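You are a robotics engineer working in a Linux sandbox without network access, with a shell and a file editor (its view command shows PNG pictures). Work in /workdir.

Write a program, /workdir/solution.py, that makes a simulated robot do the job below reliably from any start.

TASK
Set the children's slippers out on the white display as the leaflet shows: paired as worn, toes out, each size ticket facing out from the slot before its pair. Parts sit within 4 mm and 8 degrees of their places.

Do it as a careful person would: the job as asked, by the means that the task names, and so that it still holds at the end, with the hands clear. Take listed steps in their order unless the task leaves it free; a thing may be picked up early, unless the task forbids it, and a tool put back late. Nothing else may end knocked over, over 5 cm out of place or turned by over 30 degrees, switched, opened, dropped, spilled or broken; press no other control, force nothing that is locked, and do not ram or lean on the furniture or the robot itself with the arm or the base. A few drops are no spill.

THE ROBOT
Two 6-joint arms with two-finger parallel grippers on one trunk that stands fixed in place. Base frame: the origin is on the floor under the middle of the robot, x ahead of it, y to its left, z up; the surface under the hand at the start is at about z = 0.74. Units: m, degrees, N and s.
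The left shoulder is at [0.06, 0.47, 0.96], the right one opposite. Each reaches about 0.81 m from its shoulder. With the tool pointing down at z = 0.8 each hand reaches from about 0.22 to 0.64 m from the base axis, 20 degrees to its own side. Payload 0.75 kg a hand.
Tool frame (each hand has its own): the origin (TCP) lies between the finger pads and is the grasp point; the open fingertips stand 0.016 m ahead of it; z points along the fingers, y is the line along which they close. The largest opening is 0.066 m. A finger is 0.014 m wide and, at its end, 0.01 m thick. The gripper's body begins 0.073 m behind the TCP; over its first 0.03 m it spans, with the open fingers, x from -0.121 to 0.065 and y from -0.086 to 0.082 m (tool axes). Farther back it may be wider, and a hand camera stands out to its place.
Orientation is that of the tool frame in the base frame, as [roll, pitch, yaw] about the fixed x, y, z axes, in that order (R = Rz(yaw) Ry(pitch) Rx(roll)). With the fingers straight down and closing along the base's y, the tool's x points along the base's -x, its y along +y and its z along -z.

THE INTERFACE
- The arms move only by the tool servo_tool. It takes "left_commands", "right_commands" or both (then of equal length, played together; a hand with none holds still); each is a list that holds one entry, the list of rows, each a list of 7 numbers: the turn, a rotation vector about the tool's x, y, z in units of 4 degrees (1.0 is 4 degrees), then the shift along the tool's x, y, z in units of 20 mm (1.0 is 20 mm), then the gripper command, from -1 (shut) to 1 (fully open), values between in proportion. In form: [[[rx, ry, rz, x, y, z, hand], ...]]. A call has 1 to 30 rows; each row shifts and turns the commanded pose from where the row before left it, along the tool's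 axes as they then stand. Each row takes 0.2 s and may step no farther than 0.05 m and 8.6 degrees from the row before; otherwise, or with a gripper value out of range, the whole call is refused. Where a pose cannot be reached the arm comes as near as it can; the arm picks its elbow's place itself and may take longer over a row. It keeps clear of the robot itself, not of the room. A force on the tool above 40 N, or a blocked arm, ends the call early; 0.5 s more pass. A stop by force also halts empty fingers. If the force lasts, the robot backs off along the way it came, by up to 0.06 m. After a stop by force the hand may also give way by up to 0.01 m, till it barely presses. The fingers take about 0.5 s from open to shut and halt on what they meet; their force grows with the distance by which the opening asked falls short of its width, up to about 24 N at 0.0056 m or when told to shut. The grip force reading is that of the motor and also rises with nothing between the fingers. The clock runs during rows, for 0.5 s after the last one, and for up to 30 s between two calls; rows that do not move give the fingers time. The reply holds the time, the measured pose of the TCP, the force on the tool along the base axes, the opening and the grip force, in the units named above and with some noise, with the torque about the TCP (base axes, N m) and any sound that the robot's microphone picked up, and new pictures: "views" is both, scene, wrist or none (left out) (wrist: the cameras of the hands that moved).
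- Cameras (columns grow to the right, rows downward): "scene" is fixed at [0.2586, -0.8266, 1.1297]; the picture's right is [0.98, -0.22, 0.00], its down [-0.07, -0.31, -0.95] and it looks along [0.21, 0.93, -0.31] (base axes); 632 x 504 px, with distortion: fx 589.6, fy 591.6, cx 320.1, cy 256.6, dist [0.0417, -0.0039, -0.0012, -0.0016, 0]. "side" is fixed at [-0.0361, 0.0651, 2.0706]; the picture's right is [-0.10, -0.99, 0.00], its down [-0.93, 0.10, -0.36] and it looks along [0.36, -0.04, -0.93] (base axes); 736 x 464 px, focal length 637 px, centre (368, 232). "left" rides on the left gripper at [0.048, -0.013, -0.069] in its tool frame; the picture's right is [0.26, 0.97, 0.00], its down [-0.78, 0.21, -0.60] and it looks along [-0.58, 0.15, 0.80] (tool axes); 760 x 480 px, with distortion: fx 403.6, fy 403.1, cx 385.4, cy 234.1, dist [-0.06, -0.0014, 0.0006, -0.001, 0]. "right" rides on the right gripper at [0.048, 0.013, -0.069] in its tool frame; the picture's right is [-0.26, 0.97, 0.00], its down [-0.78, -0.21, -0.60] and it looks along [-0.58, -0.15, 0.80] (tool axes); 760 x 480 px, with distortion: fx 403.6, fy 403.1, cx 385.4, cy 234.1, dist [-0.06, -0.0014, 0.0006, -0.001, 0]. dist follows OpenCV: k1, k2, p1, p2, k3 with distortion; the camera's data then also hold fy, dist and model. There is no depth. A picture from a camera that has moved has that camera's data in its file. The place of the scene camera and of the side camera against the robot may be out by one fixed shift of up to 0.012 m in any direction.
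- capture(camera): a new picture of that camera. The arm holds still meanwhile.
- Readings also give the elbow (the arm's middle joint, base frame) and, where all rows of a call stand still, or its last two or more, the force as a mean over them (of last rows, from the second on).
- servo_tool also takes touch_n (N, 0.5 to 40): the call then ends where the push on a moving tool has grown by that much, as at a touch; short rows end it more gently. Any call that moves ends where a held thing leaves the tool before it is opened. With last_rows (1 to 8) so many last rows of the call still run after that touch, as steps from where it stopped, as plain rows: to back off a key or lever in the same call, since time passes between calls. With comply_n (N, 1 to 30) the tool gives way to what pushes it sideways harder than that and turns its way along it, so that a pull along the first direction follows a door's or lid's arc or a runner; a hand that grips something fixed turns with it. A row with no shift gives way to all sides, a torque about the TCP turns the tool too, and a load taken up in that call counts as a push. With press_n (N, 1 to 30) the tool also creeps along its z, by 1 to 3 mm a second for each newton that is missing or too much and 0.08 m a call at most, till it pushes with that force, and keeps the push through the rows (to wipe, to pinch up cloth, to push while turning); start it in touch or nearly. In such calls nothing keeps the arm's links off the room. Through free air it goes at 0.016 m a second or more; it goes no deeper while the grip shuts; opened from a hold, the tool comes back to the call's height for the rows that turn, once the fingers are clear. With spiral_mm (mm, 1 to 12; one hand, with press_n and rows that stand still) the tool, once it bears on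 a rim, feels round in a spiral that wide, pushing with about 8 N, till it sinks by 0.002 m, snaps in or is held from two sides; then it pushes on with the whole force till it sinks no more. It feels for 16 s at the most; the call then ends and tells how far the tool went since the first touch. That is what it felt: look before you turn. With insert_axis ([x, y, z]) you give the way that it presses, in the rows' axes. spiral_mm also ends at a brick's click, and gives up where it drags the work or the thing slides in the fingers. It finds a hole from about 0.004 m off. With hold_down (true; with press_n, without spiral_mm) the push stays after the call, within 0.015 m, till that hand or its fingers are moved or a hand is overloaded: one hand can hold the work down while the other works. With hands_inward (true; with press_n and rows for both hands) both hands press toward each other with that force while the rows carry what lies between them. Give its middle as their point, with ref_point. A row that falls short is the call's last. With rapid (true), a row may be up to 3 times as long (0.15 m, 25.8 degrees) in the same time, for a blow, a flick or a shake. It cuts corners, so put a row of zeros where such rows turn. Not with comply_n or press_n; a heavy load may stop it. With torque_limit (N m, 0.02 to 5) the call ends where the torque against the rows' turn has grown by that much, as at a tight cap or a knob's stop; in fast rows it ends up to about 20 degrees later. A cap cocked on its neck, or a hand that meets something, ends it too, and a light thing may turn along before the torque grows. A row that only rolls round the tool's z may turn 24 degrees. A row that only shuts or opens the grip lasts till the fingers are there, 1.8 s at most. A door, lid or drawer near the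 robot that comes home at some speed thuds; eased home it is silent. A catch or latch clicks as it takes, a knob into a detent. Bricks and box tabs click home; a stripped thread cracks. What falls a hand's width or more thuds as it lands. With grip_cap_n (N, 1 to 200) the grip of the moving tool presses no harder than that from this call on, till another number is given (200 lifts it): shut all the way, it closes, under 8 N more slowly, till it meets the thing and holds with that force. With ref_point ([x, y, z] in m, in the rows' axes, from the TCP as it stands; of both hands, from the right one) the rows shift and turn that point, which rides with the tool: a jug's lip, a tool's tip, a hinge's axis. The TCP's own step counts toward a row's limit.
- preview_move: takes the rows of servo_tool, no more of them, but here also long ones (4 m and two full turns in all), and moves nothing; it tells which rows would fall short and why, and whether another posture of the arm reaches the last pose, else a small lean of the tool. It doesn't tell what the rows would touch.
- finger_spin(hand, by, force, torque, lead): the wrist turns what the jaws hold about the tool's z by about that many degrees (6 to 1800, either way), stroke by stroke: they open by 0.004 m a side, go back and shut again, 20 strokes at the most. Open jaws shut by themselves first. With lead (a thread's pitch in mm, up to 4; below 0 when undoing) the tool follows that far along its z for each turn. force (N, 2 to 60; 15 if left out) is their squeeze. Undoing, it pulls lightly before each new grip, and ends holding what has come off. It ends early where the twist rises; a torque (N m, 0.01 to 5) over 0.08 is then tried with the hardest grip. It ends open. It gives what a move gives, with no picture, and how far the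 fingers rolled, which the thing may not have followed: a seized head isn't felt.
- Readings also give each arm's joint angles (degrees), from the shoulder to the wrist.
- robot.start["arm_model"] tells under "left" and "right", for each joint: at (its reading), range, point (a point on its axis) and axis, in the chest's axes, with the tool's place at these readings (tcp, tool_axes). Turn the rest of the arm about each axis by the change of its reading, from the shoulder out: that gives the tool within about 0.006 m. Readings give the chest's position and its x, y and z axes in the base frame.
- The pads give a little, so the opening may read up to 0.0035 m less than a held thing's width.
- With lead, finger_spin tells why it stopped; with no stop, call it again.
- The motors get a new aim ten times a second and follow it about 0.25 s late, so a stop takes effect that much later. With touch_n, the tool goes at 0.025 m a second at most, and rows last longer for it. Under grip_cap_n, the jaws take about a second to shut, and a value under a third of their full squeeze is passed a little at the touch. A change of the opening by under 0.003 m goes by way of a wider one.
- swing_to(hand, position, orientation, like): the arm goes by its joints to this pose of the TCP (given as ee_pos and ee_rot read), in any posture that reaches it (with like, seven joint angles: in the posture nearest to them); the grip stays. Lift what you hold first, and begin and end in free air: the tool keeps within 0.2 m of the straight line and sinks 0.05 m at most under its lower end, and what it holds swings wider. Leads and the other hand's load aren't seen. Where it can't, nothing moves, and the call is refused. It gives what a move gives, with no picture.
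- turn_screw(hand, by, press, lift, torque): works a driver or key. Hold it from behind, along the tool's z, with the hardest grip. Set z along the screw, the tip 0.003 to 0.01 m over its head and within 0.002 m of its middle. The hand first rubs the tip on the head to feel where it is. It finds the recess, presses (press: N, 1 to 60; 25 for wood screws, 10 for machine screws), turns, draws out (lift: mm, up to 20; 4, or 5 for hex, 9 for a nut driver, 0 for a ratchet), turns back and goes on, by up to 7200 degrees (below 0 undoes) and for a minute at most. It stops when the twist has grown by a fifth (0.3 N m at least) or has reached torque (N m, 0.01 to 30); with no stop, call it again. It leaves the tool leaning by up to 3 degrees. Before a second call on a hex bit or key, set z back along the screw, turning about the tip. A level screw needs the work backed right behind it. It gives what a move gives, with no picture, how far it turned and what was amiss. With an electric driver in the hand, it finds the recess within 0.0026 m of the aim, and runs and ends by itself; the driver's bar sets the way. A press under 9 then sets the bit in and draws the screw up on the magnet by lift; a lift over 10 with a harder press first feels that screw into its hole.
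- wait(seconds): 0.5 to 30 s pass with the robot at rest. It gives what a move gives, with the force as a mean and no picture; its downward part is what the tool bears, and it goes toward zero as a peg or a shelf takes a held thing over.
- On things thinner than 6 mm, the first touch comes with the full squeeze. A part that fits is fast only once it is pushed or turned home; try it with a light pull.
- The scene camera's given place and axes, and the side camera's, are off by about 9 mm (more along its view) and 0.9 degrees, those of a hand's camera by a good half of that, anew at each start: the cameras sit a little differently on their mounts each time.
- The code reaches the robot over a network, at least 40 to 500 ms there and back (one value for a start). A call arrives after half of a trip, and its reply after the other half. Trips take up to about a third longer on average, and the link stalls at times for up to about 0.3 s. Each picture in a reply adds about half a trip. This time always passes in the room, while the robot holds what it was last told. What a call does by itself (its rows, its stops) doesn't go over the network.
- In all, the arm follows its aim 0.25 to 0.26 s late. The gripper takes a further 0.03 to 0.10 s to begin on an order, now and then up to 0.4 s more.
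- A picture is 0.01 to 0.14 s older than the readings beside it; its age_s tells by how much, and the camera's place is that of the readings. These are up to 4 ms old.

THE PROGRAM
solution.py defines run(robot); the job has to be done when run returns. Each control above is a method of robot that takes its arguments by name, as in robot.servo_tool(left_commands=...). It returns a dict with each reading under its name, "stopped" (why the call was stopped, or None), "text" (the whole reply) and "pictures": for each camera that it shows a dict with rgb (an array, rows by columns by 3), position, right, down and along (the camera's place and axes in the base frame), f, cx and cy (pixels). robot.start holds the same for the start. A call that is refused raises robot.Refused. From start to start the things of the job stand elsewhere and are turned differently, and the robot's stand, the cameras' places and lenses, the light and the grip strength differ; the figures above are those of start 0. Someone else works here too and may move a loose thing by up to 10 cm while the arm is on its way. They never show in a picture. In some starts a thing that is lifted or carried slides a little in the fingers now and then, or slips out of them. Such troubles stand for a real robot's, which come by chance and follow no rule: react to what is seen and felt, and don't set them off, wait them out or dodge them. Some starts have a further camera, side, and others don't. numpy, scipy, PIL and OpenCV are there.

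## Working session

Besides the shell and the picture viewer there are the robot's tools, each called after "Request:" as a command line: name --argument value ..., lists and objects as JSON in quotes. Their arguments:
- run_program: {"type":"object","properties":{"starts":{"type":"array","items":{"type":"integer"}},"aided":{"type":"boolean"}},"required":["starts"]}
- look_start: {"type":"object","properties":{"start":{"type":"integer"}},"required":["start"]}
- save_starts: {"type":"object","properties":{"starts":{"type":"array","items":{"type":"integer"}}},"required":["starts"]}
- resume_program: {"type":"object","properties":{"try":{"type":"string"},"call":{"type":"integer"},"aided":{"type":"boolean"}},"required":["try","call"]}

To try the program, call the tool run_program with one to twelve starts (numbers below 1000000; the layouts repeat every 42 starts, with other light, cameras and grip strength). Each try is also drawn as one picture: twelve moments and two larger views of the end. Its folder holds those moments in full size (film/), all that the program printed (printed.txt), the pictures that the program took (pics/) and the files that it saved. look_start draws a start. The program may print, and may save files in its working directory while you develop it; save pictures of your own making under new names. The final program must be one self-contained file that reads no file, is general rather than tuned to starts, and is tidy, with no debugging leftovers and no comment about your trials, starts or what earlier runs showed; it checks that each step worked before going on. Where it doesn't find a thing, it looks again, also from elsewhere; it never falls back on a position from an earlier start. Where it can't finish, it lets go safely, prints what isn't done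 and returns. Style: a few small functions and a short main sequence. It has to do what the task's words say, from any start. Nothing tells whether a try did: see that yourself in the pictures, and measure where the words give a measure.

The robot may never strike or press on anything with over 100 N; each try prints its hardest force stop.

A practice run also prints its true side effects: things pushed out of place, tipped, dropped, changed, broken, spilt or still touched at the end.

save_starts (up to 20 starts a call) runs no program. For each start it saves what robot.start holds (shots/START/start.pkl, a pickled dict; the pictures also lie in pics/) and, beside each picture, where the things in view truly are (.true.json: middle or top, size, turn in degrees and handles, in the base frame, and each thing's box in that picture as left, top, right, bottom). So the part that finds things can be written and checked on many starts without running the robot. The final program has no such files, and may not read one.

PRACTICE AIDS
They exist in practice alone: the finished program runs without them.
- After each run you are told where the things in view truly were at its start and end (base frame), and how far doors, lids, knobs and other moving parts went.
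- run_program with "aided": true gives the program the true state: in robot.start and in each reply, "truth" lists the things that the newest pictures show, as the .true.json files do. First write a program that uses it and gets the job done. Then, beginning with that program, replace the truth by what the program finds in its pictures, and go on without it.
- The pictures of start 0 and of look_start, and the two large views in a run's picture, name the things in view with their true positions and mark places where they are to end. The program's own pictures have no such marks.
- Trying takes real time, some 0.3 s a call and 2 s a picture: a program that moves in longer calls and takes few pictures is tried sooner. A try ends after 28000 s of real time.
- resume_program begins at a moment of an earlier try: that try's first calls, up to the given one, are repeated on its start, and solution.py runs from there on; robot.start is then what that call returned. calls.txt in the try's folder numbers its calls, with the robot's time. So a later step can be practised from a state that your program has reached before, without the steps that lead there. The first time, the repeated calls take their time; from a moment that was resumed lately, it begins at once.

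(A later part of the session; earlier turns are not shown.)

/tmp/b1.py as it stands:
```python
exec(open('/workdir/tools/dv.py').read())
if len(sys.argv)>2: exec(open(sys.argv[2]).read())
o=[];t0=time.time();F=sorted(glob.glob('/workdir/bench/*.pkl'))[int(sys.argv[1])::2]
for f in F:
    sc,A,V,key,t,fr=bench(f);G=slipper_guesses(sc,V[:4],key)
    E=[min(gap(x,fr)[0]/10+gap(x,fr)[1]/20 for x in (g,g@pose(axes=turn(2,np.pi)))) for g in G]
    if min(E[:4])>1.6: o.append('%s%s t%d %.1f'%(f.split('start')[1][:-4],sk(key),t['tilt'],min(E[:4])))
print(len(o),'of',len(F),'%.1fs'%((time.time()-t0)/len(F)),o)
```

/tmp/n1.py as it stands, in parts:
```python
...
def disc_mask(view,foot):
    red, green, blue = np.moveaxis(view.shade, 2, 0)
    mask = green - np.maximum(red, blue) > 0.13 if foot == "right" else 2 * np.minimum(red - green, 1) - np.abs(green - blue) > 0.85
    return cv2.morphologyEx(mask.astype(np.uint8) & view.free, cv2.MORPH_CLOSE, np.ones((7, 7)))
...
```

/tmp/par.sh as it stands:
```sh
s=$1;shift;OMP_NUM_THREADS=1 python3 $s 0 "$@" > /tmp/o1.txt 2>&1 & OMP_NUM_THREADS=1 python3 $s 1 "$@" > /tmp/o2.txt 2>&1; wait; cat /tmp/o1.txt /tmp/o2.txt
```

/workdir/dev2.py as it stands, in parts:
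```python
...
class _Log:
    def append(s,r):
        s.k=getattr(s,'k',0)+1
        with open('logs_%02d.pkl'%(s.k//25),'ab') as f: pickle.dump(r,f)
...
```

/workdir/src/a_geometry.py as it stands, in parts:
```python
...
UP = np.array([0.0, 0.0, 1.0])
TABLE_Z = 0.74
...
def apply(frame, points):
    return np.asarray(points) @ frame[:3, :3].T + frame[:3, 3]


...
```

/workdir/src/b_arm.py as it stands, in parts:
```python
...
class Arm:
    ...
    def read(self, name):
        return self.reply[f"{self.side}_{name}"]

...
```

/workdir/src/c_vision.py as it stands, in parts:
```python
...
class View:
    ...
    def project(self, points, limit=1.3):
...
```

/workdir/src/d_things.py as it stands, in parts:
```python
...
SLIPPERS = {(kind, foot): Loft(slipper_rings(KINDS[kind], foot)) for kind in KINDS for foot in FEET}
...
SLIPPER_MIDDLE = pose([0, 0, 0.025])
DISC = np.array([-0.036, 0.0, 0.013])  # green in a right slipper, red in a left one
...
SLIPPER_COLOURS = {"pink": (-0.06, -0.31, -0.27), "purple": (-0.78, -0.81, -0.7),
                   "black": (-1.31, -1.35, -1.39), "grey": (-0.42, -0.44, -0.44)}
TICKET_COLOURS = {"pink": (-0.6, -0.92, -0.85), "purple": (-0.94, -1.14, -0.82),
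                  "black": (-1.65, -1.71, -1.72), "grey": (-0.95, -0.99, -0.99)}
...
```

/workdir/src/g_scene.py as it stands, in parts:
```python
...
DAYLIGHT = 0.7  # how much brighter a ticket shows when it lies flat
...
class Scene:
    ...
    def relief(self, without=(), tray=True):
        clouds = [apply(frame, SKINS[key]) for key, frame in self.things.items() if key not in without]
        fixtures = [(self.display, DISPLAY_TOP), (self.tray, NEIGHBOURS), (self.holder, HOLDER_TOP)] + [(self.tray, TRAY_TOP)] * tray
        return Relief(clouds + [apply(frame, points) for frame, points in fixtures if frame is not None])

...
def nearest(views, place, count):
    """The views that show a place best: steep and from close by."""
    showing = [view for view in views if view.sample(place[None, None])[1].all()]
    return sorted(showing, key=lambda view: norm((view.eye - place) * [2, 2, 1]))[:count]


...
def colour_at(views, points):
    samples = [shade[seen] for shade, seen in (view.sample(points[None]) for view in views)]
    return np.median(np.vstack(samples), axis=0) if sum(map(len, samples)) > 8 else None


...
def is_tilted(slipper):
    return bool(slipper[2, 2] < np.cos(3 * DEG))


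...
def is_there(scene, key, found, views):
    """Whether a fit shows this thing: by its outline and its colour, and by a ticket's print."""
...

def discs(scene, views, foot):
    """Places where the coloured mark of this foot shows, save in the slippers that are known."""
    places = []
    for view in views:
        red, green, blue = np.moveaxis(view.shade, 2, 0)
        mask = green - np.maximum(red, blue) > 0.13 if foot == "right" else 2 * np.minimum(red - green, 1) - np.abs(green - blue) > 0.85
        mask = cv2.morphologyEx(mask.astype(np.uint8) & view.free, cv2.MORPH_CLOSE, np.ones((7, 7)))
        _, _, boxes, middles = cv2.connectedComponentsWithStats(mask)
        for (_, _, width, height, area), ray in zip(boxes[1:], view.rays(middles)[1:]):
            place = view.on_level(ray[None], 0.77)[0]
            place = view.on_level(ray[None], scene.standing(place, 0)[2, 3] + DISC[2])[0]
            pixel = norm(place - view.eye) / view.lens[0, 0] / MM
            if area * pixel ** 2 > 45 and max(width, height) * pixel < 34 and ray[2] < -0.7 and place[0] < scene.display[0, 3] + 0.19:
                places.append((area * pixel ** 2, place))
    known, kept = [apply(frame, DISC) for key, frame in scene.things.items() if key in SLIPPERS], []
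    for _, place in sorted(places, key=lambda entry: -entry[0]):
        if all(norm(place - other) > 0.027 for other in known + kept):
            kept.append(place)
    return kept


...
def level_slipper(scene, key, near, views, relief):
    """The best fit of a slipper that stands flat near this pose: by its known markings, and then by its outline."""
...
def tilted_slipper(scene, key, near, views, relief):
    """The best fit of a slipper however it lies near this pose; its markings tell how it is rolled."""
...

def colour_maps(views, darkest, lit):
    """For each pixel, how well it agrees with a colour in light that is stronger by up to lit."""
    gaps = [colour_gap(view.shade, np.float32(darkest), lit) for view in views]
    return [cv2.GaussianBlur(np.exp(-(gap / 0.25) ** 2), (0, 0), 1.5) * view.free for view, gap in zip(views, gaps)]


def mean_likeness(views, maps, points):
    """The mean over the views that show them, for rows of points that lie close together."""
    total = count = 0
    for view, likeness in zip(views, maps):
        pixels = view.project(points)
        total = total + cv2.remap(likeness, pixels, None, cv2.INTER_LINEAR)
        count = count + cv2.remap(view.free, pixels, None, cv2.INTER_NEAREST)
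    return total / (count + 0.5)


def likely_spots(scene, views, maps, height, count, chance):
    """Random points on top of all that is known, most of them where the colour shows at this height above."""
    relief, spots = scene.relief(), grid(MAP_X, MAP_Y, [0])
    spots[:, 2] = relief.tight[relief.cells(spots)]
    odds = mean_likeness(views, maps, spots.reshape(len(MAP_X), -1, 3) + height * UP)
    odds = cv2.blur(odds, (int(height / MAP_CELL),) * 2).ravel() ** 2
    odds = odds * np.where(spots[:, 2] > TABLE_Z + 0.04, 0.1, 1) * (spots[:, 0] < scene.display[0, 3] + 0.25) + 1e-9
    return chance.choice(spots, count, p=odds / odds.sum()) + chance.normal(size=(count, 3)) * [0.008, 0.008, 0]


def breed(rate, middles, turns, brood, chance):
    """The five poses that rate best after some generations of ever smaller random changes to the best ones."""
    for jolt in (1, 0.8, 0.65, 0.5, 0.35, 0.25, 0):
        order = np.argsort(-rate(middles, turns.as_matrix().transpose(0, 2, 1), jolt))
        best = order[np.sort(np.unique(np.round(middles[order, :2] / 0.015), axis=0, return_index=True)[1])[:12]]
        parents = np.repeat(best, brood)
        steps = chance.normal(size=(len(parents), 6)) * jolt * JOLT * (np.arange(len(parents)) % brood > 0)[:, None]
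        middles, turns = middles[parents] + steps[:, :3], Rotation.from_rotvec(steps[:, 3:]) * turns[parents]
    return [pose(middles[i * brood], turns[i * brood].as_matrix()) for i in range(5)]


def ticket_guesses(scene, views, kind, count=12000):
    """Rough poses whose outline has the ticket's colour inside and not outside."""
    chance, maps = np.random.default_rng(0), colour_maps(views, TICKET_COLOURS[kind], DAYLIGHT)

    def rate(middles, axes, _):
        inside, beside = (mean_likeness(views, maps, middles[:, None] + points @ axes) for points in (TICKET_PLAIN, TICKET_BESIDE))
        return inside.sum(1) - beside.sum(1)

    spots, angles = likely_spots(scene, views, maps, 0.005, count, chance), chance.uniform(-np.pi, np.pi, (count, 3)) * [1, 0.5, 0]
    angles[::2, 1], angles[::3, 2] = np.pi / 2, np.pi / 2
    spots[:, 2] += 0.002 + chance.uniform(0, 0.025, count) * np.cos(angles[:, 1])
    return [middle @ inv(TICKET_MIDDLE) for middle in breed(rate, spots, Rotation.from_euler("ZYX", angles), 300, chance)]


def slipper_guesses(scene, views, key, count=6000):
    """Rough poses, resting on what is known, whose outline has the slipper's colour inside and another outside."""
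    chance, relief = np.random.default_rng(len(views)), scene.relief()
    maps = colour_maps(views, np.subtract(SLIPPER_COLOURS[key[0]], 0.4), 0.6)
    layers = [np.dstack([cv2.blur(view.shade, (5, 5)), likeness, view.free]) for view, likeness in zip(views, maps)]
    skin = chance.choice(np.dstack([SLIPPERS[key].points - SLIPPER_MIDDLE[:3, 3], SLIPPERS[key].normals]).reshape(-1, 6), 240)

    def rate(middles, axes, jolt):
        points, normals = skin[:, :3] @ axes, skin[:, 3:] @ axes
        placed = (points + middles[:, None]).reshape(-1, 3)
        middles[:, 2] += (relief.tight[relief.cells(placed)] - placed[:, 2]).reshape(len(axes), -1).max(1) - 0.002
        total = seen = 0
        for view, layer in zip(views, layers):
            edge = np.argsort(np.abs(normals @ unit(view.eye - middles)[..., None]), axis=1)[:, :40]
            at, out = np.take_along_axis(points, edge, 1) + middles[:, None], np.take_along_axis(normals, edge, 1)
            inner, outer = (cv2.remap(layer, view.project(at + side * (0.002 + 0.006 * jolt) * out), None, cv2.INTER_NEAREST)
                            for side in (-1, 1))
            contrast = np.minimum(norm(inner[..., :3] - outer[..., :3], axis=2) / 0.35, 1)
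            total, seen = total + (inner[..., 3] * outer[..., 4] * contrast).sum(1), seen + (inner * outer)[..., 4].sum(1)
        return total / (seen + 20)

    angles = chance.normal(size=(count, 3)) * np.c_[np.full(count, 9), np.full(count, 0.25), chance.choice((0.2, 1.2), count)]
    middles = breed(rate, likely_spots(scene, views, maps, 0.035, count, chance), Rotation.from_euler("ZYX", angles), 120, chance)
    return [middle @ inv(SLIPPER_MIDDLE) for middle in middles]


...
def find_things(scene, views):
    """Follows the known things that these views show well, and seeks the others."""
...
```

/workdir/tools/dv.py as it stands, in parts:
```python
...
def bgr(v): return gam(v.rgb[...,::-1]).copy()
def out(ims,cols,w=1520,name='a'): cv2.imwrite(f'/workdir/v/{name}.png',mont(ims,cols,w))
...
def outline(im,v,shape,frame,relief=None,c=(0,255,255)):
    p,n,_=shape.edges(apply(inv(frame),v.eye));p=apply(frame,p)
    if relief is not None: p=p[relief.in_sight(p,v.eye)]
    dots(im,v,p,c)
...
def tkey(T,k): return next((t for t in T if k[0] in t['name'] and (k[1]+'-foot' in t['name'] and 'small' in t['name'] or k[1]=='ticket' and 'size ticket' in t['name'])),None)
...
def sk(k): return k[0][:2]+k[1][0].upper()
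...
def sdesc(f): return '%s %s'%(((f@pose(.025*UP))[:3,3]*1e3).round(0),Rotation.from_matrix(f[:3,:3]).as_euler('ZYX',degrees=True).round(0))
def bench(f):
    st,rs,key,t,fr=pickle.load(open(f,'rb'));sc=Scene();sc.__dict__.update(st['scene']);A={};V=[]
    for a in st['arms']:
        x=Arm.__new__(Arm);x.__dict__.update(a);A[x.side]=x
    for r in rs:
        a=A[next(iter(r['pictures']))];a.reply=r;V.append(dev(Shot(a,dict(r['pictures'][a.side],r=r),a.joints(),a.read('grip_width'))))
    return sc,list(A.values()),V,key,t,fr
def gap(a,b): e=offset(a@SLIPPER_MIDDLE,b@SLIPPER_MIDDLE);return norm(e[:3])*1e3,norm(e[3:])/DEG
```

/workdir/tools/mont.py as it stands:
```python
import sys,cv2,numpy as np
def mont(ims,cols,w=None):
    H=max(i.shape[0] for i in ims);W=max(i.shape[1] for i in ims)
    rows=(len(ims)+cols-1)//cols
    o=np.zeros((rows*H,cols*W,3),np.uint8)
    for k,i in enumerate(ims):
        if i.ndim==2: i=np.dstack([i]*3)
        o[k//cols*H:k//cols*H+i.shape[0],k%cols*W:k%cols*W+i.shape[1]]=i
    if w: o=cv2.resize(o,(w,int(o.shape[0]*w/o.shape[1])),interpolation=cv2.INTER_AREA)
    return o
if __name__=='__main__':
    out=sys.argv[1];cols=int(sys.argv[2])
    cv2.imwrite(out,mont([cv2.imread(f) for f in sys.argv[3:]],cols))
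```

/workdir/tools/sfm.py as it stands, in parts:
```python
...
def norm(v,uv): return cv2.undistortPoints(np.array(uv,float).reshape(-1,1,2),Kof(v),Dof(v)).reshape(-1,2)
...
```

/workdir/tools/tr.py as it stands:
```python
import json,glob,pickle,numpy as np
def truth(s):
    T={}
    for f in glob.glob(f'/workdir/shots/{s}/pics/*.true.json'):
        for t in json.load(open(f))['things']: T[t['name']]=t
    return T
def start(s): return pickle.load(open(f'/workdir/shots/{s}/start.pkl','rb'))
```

```bash
cd /workdir; cat mk.sh dev2.py; cat tools/dv.py; cat tools/stat.py
```

```text
#!/bin/bash
cd /workdir; cat src/[a-y]_*.py dev2.py "$@" > solution.py; python3 -c "import ast;ast.parse(open('solution.py').read())"; python3 -m pyflakes solution.py 2>/dev/null | head


# ======== dev wrapper
import pickle, time, os, glob, traceback, inspect as _insp
class _Log:
    def append(s,r):
        s.k=getattr(s,'k',0)+1
        with open('logs_%02d.pkl'%(s.k//25),'ab') as f: pickle.dump(r,f)
LOG=_Log();MOVES=[];STATES=[];CTX={}
def fmt(e): return np.round(np.r_[e[:3]*1e3,np.degrees(e[3:])],1).tolist()
def sk(k): return k[0][:2]+k[1][0].upper()
def note(*a):
    r=CTX['robot'];open('notes.txt','a').write('%d %.0f '%(r.n,r.last['time_s'])+' '.join(map(str,a))+'\n')
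class Spy:
    def __init__(s,robot,n=0): s.robot=robot;s.start=s.last=robot.start;s.Refused=robot.Refused;s.n=n;LOG.append(dict(s.start,tag='start'));s.k=0
    def servo_tool(s,**k): s.n+=1;s.last=s.robot.servo_tool(**k);return s.last
    def swing_to(s,**k): s.n+=1;s.last=s.robot.swing_to(**k);return s.last
    def wait(s,**k): s.n+=1;s.last=s.robot.wait(**k);return s.last
    def capture(s,**k):
        s.n+=1;r=s.robot.capture(**k);st=[f.function for f in _insp.stack(0)[1:8]]
        tag=next((f for f in st if f not in('take_shot','look','look_at','<listcomp>')),'')
        LOG.append(dict(s.last,pictures=r['pictures'],truth=r.get('truth'),tag=tag,n=s.n,key=CTX.get('key')));return r
def save(): pickle.dump(MOVES,open('moves.pkl','wb'));pickle.dump(STATES,open('states.pkl','wb'))
_follow=Arm.follow
def follow(self,tools,rest=0,**o):
    a=self.aim;r=_follow(self,tools,rest,**o)
    MOVES.append(dict(side=self.side,n=self.robot.n,aim=self.aim,before=a,way=list(tools),reading=self.reading(),q=self.joints(),tool=self.tool,lead=self.lead.copy(),force=self.read('ft_force'),width=self.read('grip_width'),stopped=self.reply['stopped'],t=self.reply['time_s'],text=self.reply['text']))
    return r
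Arm.follow=follow
def snap(scene,arms):
    STATES.append(pickle.loads(pickle.dumps(dict(n=arms[0].robot.n,scene=scene.__dict__,arms=[{k:({x:y for x,y in v.items() if x!='pictures'} if k=='reply' else v) for k,v in a.__dict__.items() if k not in('robot','other')} for a in arms]))))
_advance,_carry,_inspect,_look_for,_let_go=advance,carry,inspect,look_for,let_go
def advance(scene,arms,keys):
    snap(scene,arms);CTX['scene']=scene
    if len(STATES)==1: pickle.dump(([a.errors for a in arms],[a.white for a in arms],scene.__dict__),open('state.pkl','wb'));note(len(scene.things),'things')
    return _advance(scene,arms,keys)
def carry(scene,key,leg):
    z=leg.hold.frame[:3,2];CTX['key']=key
    note('carry',sk(key),leg.arm.side,'%d/%d'%(round(np.degrees(np.arcsin(-z[0]))),round(np.degrees(np.arctan2(z[1],-z[2])))),scene.things[key][:3,3].round(3),'->',leg.place[:3,3].round(3));_carry(scene,key,leg)
def inspect(scene,arms,key):
    b=scene.things[key];CTX['key']=key;_inspect(scene,arms,key)
    note('  seen',sk(key),'change',fmt(offset(b,scene.things[key])),*(['ERR',fmt(offset(scene.goal(key),scene.things[key])),scene.in_place(key)] if norm(offset(scene.goal(key),scene.things[key])[:3])<.02 else []))
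def look_for(scene,arms,key):
    CTX['key']=key;note('look_for',sk(key));_look_for(scene,arms,key);f=scene.things[key];note('  found',f[:3,3].round(3),'tilt %.0f'%np.degrees(np.arccos(min(1,f[2,2]))))
_gauge=gauge_ticket
def gauge_ticket(scene,arm):
    h=arm.held;f=_gauge(scene,arm);m=moved(scene.goal(arm.load),.014*UP)
    note('    gauge slip',fmt(offset(arm.tool@h,arm.tool@arm.held)),*(['mouth',fmt(offset(m,f))] if norm(offset(m,f)[:3])<.03 else []),(arm.reply['stopped'] or '')[30:70]);return f
_Trouble=Trouble.__init__
def _ti(s,m): note('TROUBLE',m);_Trouble(s,m)
Trouble.__init__=_ti
def restore(robot,run,n):
    best=None
    for d in glob.glob(f'/workdir/runs/{run}_*/'):
        if not os.path.exists(d+'states.pkl'): continue
        for st in pickle.load(open(d+'states.pkl','rb')):
            gap=sum(np.abs(np.subtract(a['reply'][a['side']+'_joint angles'],robot.start[a['side']+'_joint angles'])).max() for a in st['arms'])+.01*abs(max(a['reply']['time_s'] for a in st['arms'])-robot.start['time_s'])
            if best is None or gap<best[0]: best=gap,st,d
    gap,st,d=best;spy=CTX['robot']=Spy(robot,st['n']);scene=Scene();scene.__dict__.update(st['scene']);arms=[]
    for k in SLIPPERS: scene.patterns.setdefault(k,np.zeros(VAMPS[k].size))
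    for a in st['arms']:
        arm=Arm.__new__(Arm);arm.adrift=False;arm.__dict__.update(a);arm.robot=spy;arms.append(arm)
    arms[0].other,arms[1].other=arms[1],arms[0];note('restored',d,st['n'],'gap %.2f'%gap);open('from.txt','w').write(d)
    return spy,scene,arms
_run=run
def run(robot):
    CTX['robot']=Spy(robot)
    try: _run(CTX['robot'])
    except SystemExit: pass
    except Exception: traceback.print_exc()
    finally: save()
import sys,glob,pickle,time,os;sys.path.insert(0,'/workdir/tools')
for f in sorted(glob.glob('/workdir/src/[a-y]_*.py')): exec(compile(open(f).read(),f,'exec'))
exec(open('/workdir/dev0.py').read())
from mont import mont
from tr import truth,start
def gam(im,g=.65): return (255*(im/255.)**g).astype(np.uint8)
def log(run):
    if os.path.exists(rdir(run)+'log.pkl'): return pickle.load(open(rdir(run)+'log.pkl','rb'))
    return list(records(run))
def records(run):
    for n in sorted(glob.glob(rdir(run)+'logs*.pkl')):
        f=open(n,'rb')
        while f.peek(1): yield pickle.load(f)
class Fake:
    def __init__(s,st): s.start=st
    def capture(s,camera): return s.r
def shots_of(L,st=None):
    R=Fake(L[0] if st is None else start(st));A={h:Arm(R,h) for h in SIDES};out=[]
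    for r in L:
        h=next(iter(r['pictures']))
        if h not in A or r['tag']=='start': continue
        a=A[h];a.reply=R.r=r;out.append(take_shot(a));out[-1].picture['r']=r
    return list(A.values()),out
def dev(s):
    v=develop(s);v.r=s.picture['r'];v.tag=v.r['tag'];v.side=s.arm.side;v.shot=s;return v
def replay(L,st=0,errors=ERR0):
    A,S=shots_of(L,st)
    for a in A: a.errors=errors[a.side]
    return [dev(s) for s in S]
def loadrun(run):
    L=log(run);A,S=shots_of(L);f=rdir(run)+'err.pkl'
    if not os.path.exists(f): calibrate(A,S[:26]);pickle.dump([a.errors for a in A],open(f,'wb'))
    for a,e in zip(A,pickle.load(open(f,'rb'))): a.errors=e
    T={}
    for r in L[:27]:
        for t in r.get('truth') or []: T[t['name']]=t
    return A,[dev(s) for s in S],T
def dots(im,v,P,c=(0,255,255),s=1,o=(0,0)):
    for u in v.project(P): cv2.circle(im,tuple(int(x) for x in np.round((u-o+.5)*s-.5)),0,c,-1)
def bgr(v): return gam(v.rgb[...,::-1]).copy()
def out(ims,cols,w=1520,name='a'): cv2.imwrite(f'/workdir/v/{name}.png',mont(ims,cols,w))
np.set_printoptions(precision=2,suppress=True,linewidth=160)
def rdir(run): return sorted(glob.glob(f'/workdir/runs/{run}*/'),key=len)[0]
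U=np.r_[np.full(6,DEG),np.full(3,MM),np.full(3,DEG)]
R17=['017_start7','017_start40','017_start3','017_start36']
def loadstate(run):
    L=log(run);A,S=shots_of(L);e,w,d=pickle.load(open(rdir(run)+'state.pkl','rb'));sc=Scene();sc.__dict__.update(d)
    for a,x,y in zip(A,e,w): a.errors=x;a.white=y
    return A,S,sc
def outline(im,v,shape,frame,relief=None,c=(0,255,255)):
    p,n,_=shape.edges(apply(inv(frame),v.eye));p=apply(frame,p)
    if relief is not None: p=p[relief.in_sight(p,v.eye)]
    dots(im,v,p,c)
def moves(run,a=0,b=9999):
    for m in pickle.load(open(rdir(run)+'moves.pkl','rb')):
        if a<=m['n']<=b: print(m['n'],m['side'][0],m['t'],len(m['way']),'goal',(m['way'][-1][:3,3]*1e3).round(1) if m['way'] else '-','err',(offset(m['way'][-1],m['tool'])/U[6:]).round(1) if m['way'] else (m['tool'][:3,3]*1e3).round(1),'lead',(m['lead']/DEG).round(1),'F',m['force'],m['width'],(m['stopped'] or '')[:60])
def timeline(run,tol=.0015):
    last={}
    for r in log(run):
        for t in r.get('truth') or []:
            n=t['name']
            if not('small' in n or 'ticket' in n or 'tray' in n): continue
            if n in last and (norm(np.subtract(t['centre'],last[n]['centre']))>tol or abs(t['yaw']-last[n]['yaw'])>1.5) and r['tag'] not in('held',): print(r.get('n'),r['tag'],n.replace('small ',''),last[n]['centre'],'->',t['centre'],t['yaw'],t.get('tilt'),'(seen',last[n]['n'],')')
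            if r['tag'] not in('held',): last[n]=dict(t,n=r.get('n'))
def tkey(T,k): return next((t for t in T if k[0] in t['name'] and (k[1]+'-foot' in t['name'] and 'small' in t['name'] or k[1]=='ticket' and 'size ticket' in t['name'])),None)
def tframe(t): return pose([*t['centre'][:2],t['foot_top_z'][0]],turn(2,np.radians(t['yaw']-90)))
def align(sc,T):
    K=[k for k in sc.things if tkey(T,k)];P=np.array([tframe(tkey(T,k))[:3,3] for k in K]);Q=np.array([sc.things[k][:3,3] for k in K]);ok=norm(Q-P-np.median(Q-P,0),axis=1)<.011
    R=Rotation.align_vectors(Q[ok]-Q[ok].mean(0),P[ok]-P[ok].mean(0))[0].as_matrix();X=pose(Q[ok].mean(0)-R@P[ok].mean(0),R)
    return X,{k[0][:2]+k[1][0].upper():round(float(e),1) for k,e in zip(K,norm(apply(X,P)-Q,axis=1)*1e3)}
def states(run): return pickle.load(open(rdir(run)+'states.pkl','rb'))
def state_at(run,n):
    st=[s for s in states(run) if s['n']<=n][-1];sc=Scene();sc.__dict__.update(st['scene']);A=[]
    for a in st['arms']:
        x=Arm.__new__(Arm);x.__dict__.update(a);A.append(x)
    A[0].other,A[1].other=A[1],A[0]
    return sc,A
def views_of(run,test=lambda r:True):
    A={a.side:a for a in state_at(run,99999)[1]}
    for r in records(run):
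        if r['tag']=='start' or not test(r): continue
        a=A[next(iter(r['pictures']))];a.reply=r;s=Shot(a,dict(r['pictures'][a.side],r=r),a.joints(),a.read('grip_width'));yield dev(s)
def sk(k): return k[0][:2]+k[1][0].upper()
def rviews(run,test=lambda r:True,base=None):
    src=base or open(rdir(run)+'from.txt').read().strip('/').split('/')[-1]
    A={a.side:a for a in state_at(src,99999)[1]}
    for r in records(run):
        if r['tag']=='start' or not test(r): continue
        a=A[next(iter(r['pictures']))];a.reply=r;s=Shot(a,dict(r['pictures'][a.side],r=r),a.joints(),a.read('grip_width'));yield dev(s)
def crop(v,p,r=90,s=2,im=None):
    u=v.project(np.array([p]))[0];im=bgr(v) if im is None else im
    return cv2.warpAffine(im,np.array([[s,0,s*(r-u[0])],[0,s,s*(r-u[1])]],float),(2*r*s,2*r*s))
def tdesc(f):
    m=(f@TICKET_MIDDLE)[:3,3];return '%s n%s up%s'%((m*1e3).round(0),(-f[:3,0]).round(2),f[:3,2].round(2))
def rstate(run,n):
    S=states(run);st=[s for s in S if s['n']<=n];st=st[-1] if st else S[0];sc=Scene();sc.__dict__.update(st['scene']);A=[]
    for a in st['arms']:
        x=Arm.__new__(Arm);x.__dict__.update(a);A.append(x)
    A[0].other,A[1].other=A[1],A[0]
    return sc,A

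def sdesc(f): return '%s %s'%(((f@pose(.025*UP))[:3,3]*1e3).round(0),Rotation.from_matrix(f[:3,:3]).as_euler('ZYX',degrees=True).round(0))
def bench(f):
    st,rs,key,t,fr=pickle.load(open(f,'rb'));sc=Scene();sc.__dict__.update(st['scene']);A={};V=[]
    for a in st['arms']:
        x=Arm.__new__(Arm);x.__dict__.update(a);A[x.side]=x
    for r in rs:
        a=A[next(iter(r['pictures']))];a.reply=r;V.append(dev(Shot(a,dict(r['pictures'][a.side],r=r),a.joints(),a.read('grip_width'))))
    return sc,list(A.values()),V,key,t,fr
def gap(a,b): e=offset(a@SLIPPER_MIDDLE,b@SLIPPER_MIDDLE);return norm(e[:3])*1e3,norm(e[3:])/DEG
import sys,glob,re,numpy as np
for d in sorted(sum((glob.glob(f'/workdir/runs/{r}_*/') for r in sys.argv[1:]),[])):
    L=open(d+'notes.txt').read().splitlines();print('==',d.split('/')[-2],L[-1].split()[:2]);pend={};last=None;out=[]
    for l in L:
        w=l.split()
        if w[2]=='carry':
            last=w[3]+' '+w[4][0]+w[5];pend[w[3]]=last
        elif w[2]=='seen':
            v=[np.array(eval(x)) for x in re.findall(r'\[.*?\]',l)];k=w[3]
            if k[2]=='T':
                if k in pend and len(v)>1: out.append(f'{pend.pop(k)} z{v[1][2]:.1f} r{v[1][3]:.0f}')
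                continue
            if k in pend:
                p=pend.pop(k)
                if len(v)>1: out.append(f'{p} ({v[1][0]:.1f},{v[1][1]:.1f},{v[1][5]:.0f})')
            elif len(v)>1 and np.hypot(*v[0][:2])>1.4: out.append(f'~{k}({v[0][0]:.1f},{v[0][1]:.1f})')
        elif w[2]=='TROUBLE': out.append('!'+w[0]+' '+' '.join(w[3:])[:90].replace('the ','').replace('arm was stopped: stopped in ',''))
    print(' | '.join(out))
```

```bash
cd /workdir; cat tools/ed.py; cp -r src src_bak6
python3 - <<'E'
import re
p='/workdir/src/g_scene.py';s=open(p).read()
def rep(a,b):
    global s
    assert s.count(a)==1,(s.count(a),a);s=s.replace(a,b)
rep('''def discs(scene, views, foot):
    """Places where the coloured mark of this foot shows, save in the slippers that are known."""
    places = []
    for view in views:
        red, green, blue = np.moveaxis(view.shade, 2, 0)
        mask = green - np.maximum(red, blue) > 0.13 if foot == "right" else 2 * np.minimum(red - green, 1) - np.abs(green - blue) > 0.85
        mask = cv2.morphologyEx(mask.astype(np.uint8) & view.free, cv2.MORPH_CLOSE, np.ones((7, 7)))
        _, _, boxes, middles = cv2.connectedComponentsWithStats(mask)
''','''def disc_mask(view, foot):
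    """The pixels that have the colour of this foot's mark."""
    red, green, blue = np.moveaxis(view.shade, 2, 0)
    mask = green - np.maximum(red, blue) > 0.13 if foot == "right" else 2 * np.minimum(red - green, 1) - np.abs(green - blue) > 0.85
    return cv2.morphologyEx(mask.astype(np.uint8) & view.free, cv2.MORPH_CLOSE, np.ones((7, 7)))


def discs(scene, views, foot):
    """Places where the mark of this foot shows, save in the slippers that are known."""
    places = []
    for view in views:
        _, _, boxes, middles = cv2.connectedComponentsWithStats(disc_mask(view, foot))
''')
rep('''def colour_maps(views, darkest, lit):
    """For each pixel, how well it agrees with a colour in light that is stronger by up to lit."""''','''def colour_maps(views, darkest, lit, tolerance):
    """For each pixel, how well it agrees with a colour in light that is stronger by up to lit."""''')
rep("np.exp(-(gap / 0.25) ** 2)","np.exp(-(gap / tolerance) ** 2)")
rep('''def mean_likeness(views, maps, points):
    """The mean over the views that show them, for rows of points that lie close together."""
    total = count = 0
    for view, likeness in zip(views, maps):
        pixels = view.project(points)
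        total = total + cv2.remap(likeness, pixels, None, cv2.INTER_LINEAR)''','''def read_maps(views, maps, points):
    """What the views' maps hold at a table of points: the mean over those that show each."""
    total = count = 0
    for view, values in zip(views, maps):
        pixels = view.project(points)
        total = total + cv2.remap(values, pixels, None, cv2.INTER_LINEAR)''')
s=s.replace('mean_likeness(','read_maps(')
rep('''    odds = odds * np.where(spots[:, 2] > TABLE_Z + 0.04, 0.1, 1) * (spots[:, 0] < scene.display[0, 3] + 0.25) + 1e-9
''','''    within = (spots[:, 0] > 0.28) & (spots[:, 0] < scene.display[0, 3] + 0.2)
    odds = odds * np.where(spots[:, 2] > TABLE_Z + 0.04, 0.1, 1) * within + 1e-9
''')
rep('''    """The five poses that rate best after some generations of ever smaller random changes to the best ones."""
    for jolt in (1, 0.8, 0.65, 0.5, 0.35, 0.25, 0):
        order = np.argsort(-rate(middles, turns.as_matrix().transpose(0, 2, 1), jolt))
        best = order[np.sort(np.unique(np.round(middles[order, :2] / 0.015), axis=0, return_index=True)[1])[:12]]
''','''    """Five unlike poses that rate best after some generations of ever smaller random changes to the best ones."""
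    for jolt in (1, 0.8, 0.65, 0.5, 0.35, 0.25, 0):
        axes = turns.as_matrix().transpose(0, 2, 1)
        scores, traits, best = rate(middles, axes, jolt), np.c_[middles / 0.025, 1.2 * axes.reshape(-1, 9)], []
        for _ in range(16):
            best.append(scores.argmax())
            scores[norm(traits - traits[best[-1]], axis=1) < 1] = -np.inf
''')
rep("colour_maps(views, TICKET_COLOURS[kind], DAYLIGHT)","colour_maps(views, TICKET_COLOURS[kind], DAYLIGHT, 0.25)")
rep('''    """Rough poses, resting on what is known, whose outline has the slipper's colour inside and another outside."""''',
'''    """Rough poses, resting on what is known, that have the slipper's colour inside a clear outline, and its mark."""''')
rep('''    maps = colour_maps(views, np.subtract(SLIPPER_COLOURS[key[0]], 0.4), 0.6)
    layers = [np.dstack([cv2.blur(view.shade, (5, 5)), likeness, view.free]) for view, likeness in zip(views, maps)]
''','''    maps = colour_maps(views, np.subtract(SLIPPER_COLOURS[key[0]], 0.8), 1.0, 0.4)
    marks = [cv2.GaussianBlur(disc_mask(view, key[1]).astype(np.float32), (0, 0), 10) for view in views]
    layers = [np.dstack([cv2.blur(view.shade, (5, 5)), values, view.free]) for view, values in zip(views, maps)]
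''')
rep('''        return total / (seen + 20)
''','''        disc = middles[:, None] + (DISC - SLIPPER_MIDDLE[:3, 3])[None] @ axes
        return total / (seen + 20) + 0.3 * read_maps(views, marks, disc)[:, 0]
''')
rep('''Rotation.from_euler("ZYX", angles), 120, chance)''','''Rotation.from_euler("ZYX", angles), 90, chance)''')
open(p,'w').write(s)
E
bash /tmp/par.sh /tmp/b1.py; cat /tmp/t1.py; cat /tmp/u7.py; ls /tmp/*.py
```

```text
def sub(f,a,b):
    f='/workdir/src/'+f if '/' not in f else f
    s=open(f).read();assert s.count(a)==1,(f,a,s.count(a));open(f,'w').write(s.replace(a,b))
def span(f,a,z,b):
    f='/workdir/src/'+f if '/' not in f else f
    s=open(f).read();i=s.index(a);j=s.index(z,i) if z else len(s);open(f,'w').write(s[:i]+b+s[j:])
2 of 27 1.7s ['13_782grL t14 1.7', '19_446piR t0 1.7']
1 of 27 1.7s ['19_406piR t45 2.2']
exec(open('/workdir/tools/dv.py').read())
run=sys.argv[1]
V=list(rviews(run,lambda r:r['tag']=='drop_at'));ims=[]
for i in range(0,len(V),4):
    vs=V[i:i+4];key=vs[0].r['key'];sc,A=rstate(run,vs[0].r['n']);t=next((tkey(v.r['truth'],key) for v in vs if tkey(v.r['truth'],key)),None)
    for k in list(sc.lost):
        if k!=key and k not in sc.things: sc.things[k]=pose([.1,.8,.74])
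    t0=time.time();G=ticket_guesses(sc,vs,key[0]);t1=time.time()
    print(key,t and (t['centre'],t['yaw'],t['tilt']),'guess',tdesc(G[0]),'%.1fs'%(t1-t0))
    _acc=accept
    def accept(scene,views,fits):
        if fits and fits[0][1]==key: print('   fits',[(round(f.support,2),int(norm((f.frame@TICKET_MIDDLE)[:3,3]-t['centre'])*1e3)) for f,k in fits])
        _acc(scene,views,fits)
    find_things(sc,vs);accept=_acc
    f=sc.things.get(key);print('   ->',f is not None and tdesc(f),'%.1fs'%(time.time()-t1),'lost:',[sk(k) for k in SHAPES if k not in sc.things])
    for v in vs:
        im=bgr(v)
        if f is not None: outline(im,v,TICKET,f)
        ims.append(crop(v,t['centre'],70,2,im))
    if f is not None and len(sys.argv)>2:
        t1=time.time();c,legs=plan(sc,A,key);print('   plan %.1f %.0fs'%(c,time.time()-t1))
        for l in legs: print('      ',l.arm.side,l.hold.firm,l.hold.width,'z',l.hold.frame[:3,2].round(2),'->',tdesc(l.place))
out(ims,4,1120,'drop_'+run[:3])
exec(open('/workdir/tools/dv.py').read())
import re
for d in sorted(sum((glob.glob(f'/workdir/runs/{r}*/') for r in sys.argv[1:]),[])):
    run=d.split('/')[-2];L=[l.split() for l in open(d+'notes.txt')]
    E=[(int(w[0]),w[3]) for w in L if w[2]=='look_for' and w[3][2]!='T'][:3]
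    for n,k in E:
        key=next(x for x in SLIPPERS if sk(x)==k);V=list(views_of(run,lambda r:n<r['n']<n+20 and r['tag']=='look_for'))[:4]
        sc,A=rstate(run,n)
        if not hasattr(sc,'patterns') or not sc.patterns:
            S=list(views_of(run,lambda r:r['tag']=='survey'));s0=rstate(run,0)[0];sc.patterns={x:pattern(x,f,nearest(S,f[:3,3]+.03*UP,5)) for x,f in s0.things.items() if x in SLIPPERS}
        t=next((tkey(v.r['truth'],key) for v in V if v.r['truth'] and tkey(v.r['truth'],key)),None)
        _a=accept
        def accept(scene,views,fits):
            if fits and fits[0][1]==key: print('     ',[(round(f.support,2),int(np.degrees(np.arccos(min(1,f.frame[2,2]))))) for f,_ in sorted(fits,key=lambda e:-e[0].support)[:9]])
            _a(scene,views,fits)
        t0=time.time();find_things(sc,V);accept=_a;f=sc.things.get(key)
        print(run,n,k,t and (t['centre'],t['yaw']-90,t['tilt']),'->',f is not None and sdesc(f),'%.0fs'%(time.time()-t0),[sk(x) for x in SHAPES if x not in sc.things])
/tmp/a.py
/tmp/b.py
/tmp/b1.py
/tmp/c.py
/tmp/d.py
/tmp/e.py
/tmp/e1.py
/tmp/e2.py
/tmp/e3.py
/tmp/e4.py
/tmp/e5.py
/tmp/e6.py
/tmp/f.py
/tmp/g.py
/tmp/g0.py
/tmp/g1.py
/tmp/g2.py
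/tmp/h.py
/tmp/head.py
/tmp/i.py
/tmp/j.py
/tmp/k.py
/tmp/k2.py
/tmp/n1.py
/tmp/new.py
/tmp/old.py
/tmp/run1.py
/tmp/t.py
/tmp/t1.py
/tmp/t10.py
/tmp/t11.py
/tmp/t12.py
/tmp/t13.py
/tmp/t2.py
/tmp/t3.py
/tmp/t4.py
/tmp/t5.py
/tmp/t6.py
/tmp/t7.py
/tmp/t8.py
/tmp/t9.py
/tmp/u1.py
/tmp/u10.py
/tmp/u2.py
/tmp/u3.py
/tmp/u4.py
/tmp/u5.py
/tmp/u6.py
/tmp/u7.py
/tmp/u8.py
/tmp/u9.py
```

```bash
cd /workdir; cat > /tmp/b2.py <<'E'
exec(open('/workdir/tools/dv.py').read())
if len(sys.argv)>2: exec(open(sys.argv[2]).read())
o=[];t0=time.time();F=sorted(glob.glob('/workdir/bench/*.pkl'))[int(sys.argv[1])::2];n=0
_a=accept
def accept(scene,views,fits):
    global FITS
    if fits and fits[0][1]==key: FITS=[(round(f.support,2),int(np.degrees(np.arccos(min(1,f.frame[2,2])))),*map(int,gap(f.frame,fr))) for f,_ in sorted(fits,key=lambda e:-e[0].support)[:4]]
    _a(scene,views,fits)
for f in F:
    sc,A,V,key,t,fr=bench(f);FITS=None;had=set(sc.things)
    find_things(sc,V[:4]);g=sc.things.get(key);e=None if g is None else gap(g,fr)
    lost=[sk(k) for k in had if k not in sc.things]
    if e is None or e[0]>4 or e[1]>10 or lost: print(f.split('start')[1][:-4],sk(key),'t%d'%t['tilt'],e and np.round(e),lost,FITS);n+=1
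print(n,'of',len(F),'%.1fs'%((time.time()-t0)/len(F)))
E
timeout 570 bash /tmp/par.sh /tmp/b2.py
```

```text
13_236 puR t22 [0. 3.] ['piL'] [(np.float64(1.01), 23, 0, 2), (np.float64(0.66), 167, 28, 160), (np.float64(0.66), 28, 9, 27), (np.float64(0.65), 169, 27, 159)]
13_569 blL t13 [0. 6.] ['grR'] [(np.float64(0.95), 12, 0, 6), (np.float64(0.68), 178, 28, 160), (np.float64(0.61), 29, 10, 175), (np.float64(0.6), 156, 24, 178)]
19_586 blL t24 [4. 3.] [] [(np.float64(0.93), 26, 4, 2), (np.float64(0.59), 112, 15, 109), (np.float64(0.59), 104, 14, 179), (np.float64(0.57), 0, 32, 24)]
2_399 piR t22 [ 3. 19.] [] [(np.float64(0.92), 23, 3, 19), (np.float64(0.92), 24, 3, 19), (np.float64(0.75), 22, 1, 13), (np.float64(0.73), 24, 3, 10)]
33_269 piL t15 [ 6. 16.] [] [(np.float64(1.01), 12, 5, 16), (np.float64(1.0), 14, 5, 19), (np.float64(1.0), 13, 5, 17), (np.float64(0.68), 162, 25, 177)]
8_186 puL t19 [ 7. 13.] [] [(np.float64(0.69), 13, 6, 12), (np.float64(0.66), 18, 1, 6), (np.float64(0.65), 18, 1, 6), (np.float64(0.6), 22, 3, 177)]
6 of 27 12.8s
19_406 piR t45 [ 8. 10.] [] [(np.float64(0.64), 47, 7, 10), (np.float64(0.63), 52, 3, 12), (np.float64(0.61), 52, 3, 4), (np.float64(0.53), 0, 34, 50)]
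2_134 puR t22 [1. 1.] ['piL'] [(np.float64(0.94), 23, 0, 1), (np.float64(0.91), 26, 0, 3), (np.float64(0.59), 42, 8, 178), (np.float64(0.55), 30, 6, 172)]
2_366 piR t36 [ 4. 17.] [] [(np.float64(0.85), 36, 3, 16), (np.float64(0.84), 37, 4, 18), (np.float64(0.84), 37, 3, 20), (np.float64(0.66), 42, 3, 3)]
2_680 grL t86 [4. 5.] [] [(np.float64(0.7), 83, 4, 4), (np.float64(0.7), 82, 4, 5), (np.float64(0.67), 82, 0, 1), (np.float64(0.54), 0, 14, 179)]
4 of 27 12.7s
```

```bash
cd /workdir; cat > /tmp/b3.py <<'E'
exec(open('/workdir/tools/dv.py').read())
ims=[]
for nm,k in (('13_236',('pink','left')),('13_569',('grey','right')),('2_134',('pink','left'))):
    f=glob.glob(f'/workdir/bench/*start{nm}.pkl')[0]
    sc,A,V,key,t,fr=bench(f);V=V[:4];frame=sc.things[k]
    near=nearest(V,frame[:3,3]+.03*UP,5);rel=sc.relief([k])
    a=level_slipper(sc,k,frame,near,rel);b=tilted_slipper(sc,k,frame,near,rel)
    T=[tkey(v.r['truth'],k) for v in V if v.r['truth'] and tkey(v.r['truth'],k)]
    print(nm,sdesc(frame),is_tilted(frame),len(near),a.support,sdesc(a.frame),b.support,sdesc(b.frame),is_there(sc,k,a,near),T and (T[0]['centre'],T[0]['yaw'],T[0]['tilt']))
    up=apply(a.frame, SLIPPERS[k].points[22:34, 3:11].reshape(-1, 3));print(colour_at(near,up),SLIPPER_COLOURS[k[0]])
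    for v in V:
        im=bgr(v);outline(im,v,SLIPPERS[k],a.frame);ims.append(im)
out(ims,4,1520,'lostn')
E
python3 /tmp/b3.py
```

```text
Traceback (most recent call last):
  File "/tmp/b3.py", line 8, in <module>
    T=[tkey(v.r['truth'],k) for v in V if v.r['truth'] and tkey(v.r['truth'],k)]
                                          ~~~^^^^^^^^^
KeyError: 'truth'
```

View /workdir/v/lostn.png

```text
The path /workdir/v/lostn.png does not exist. Please provide a valid path.
```

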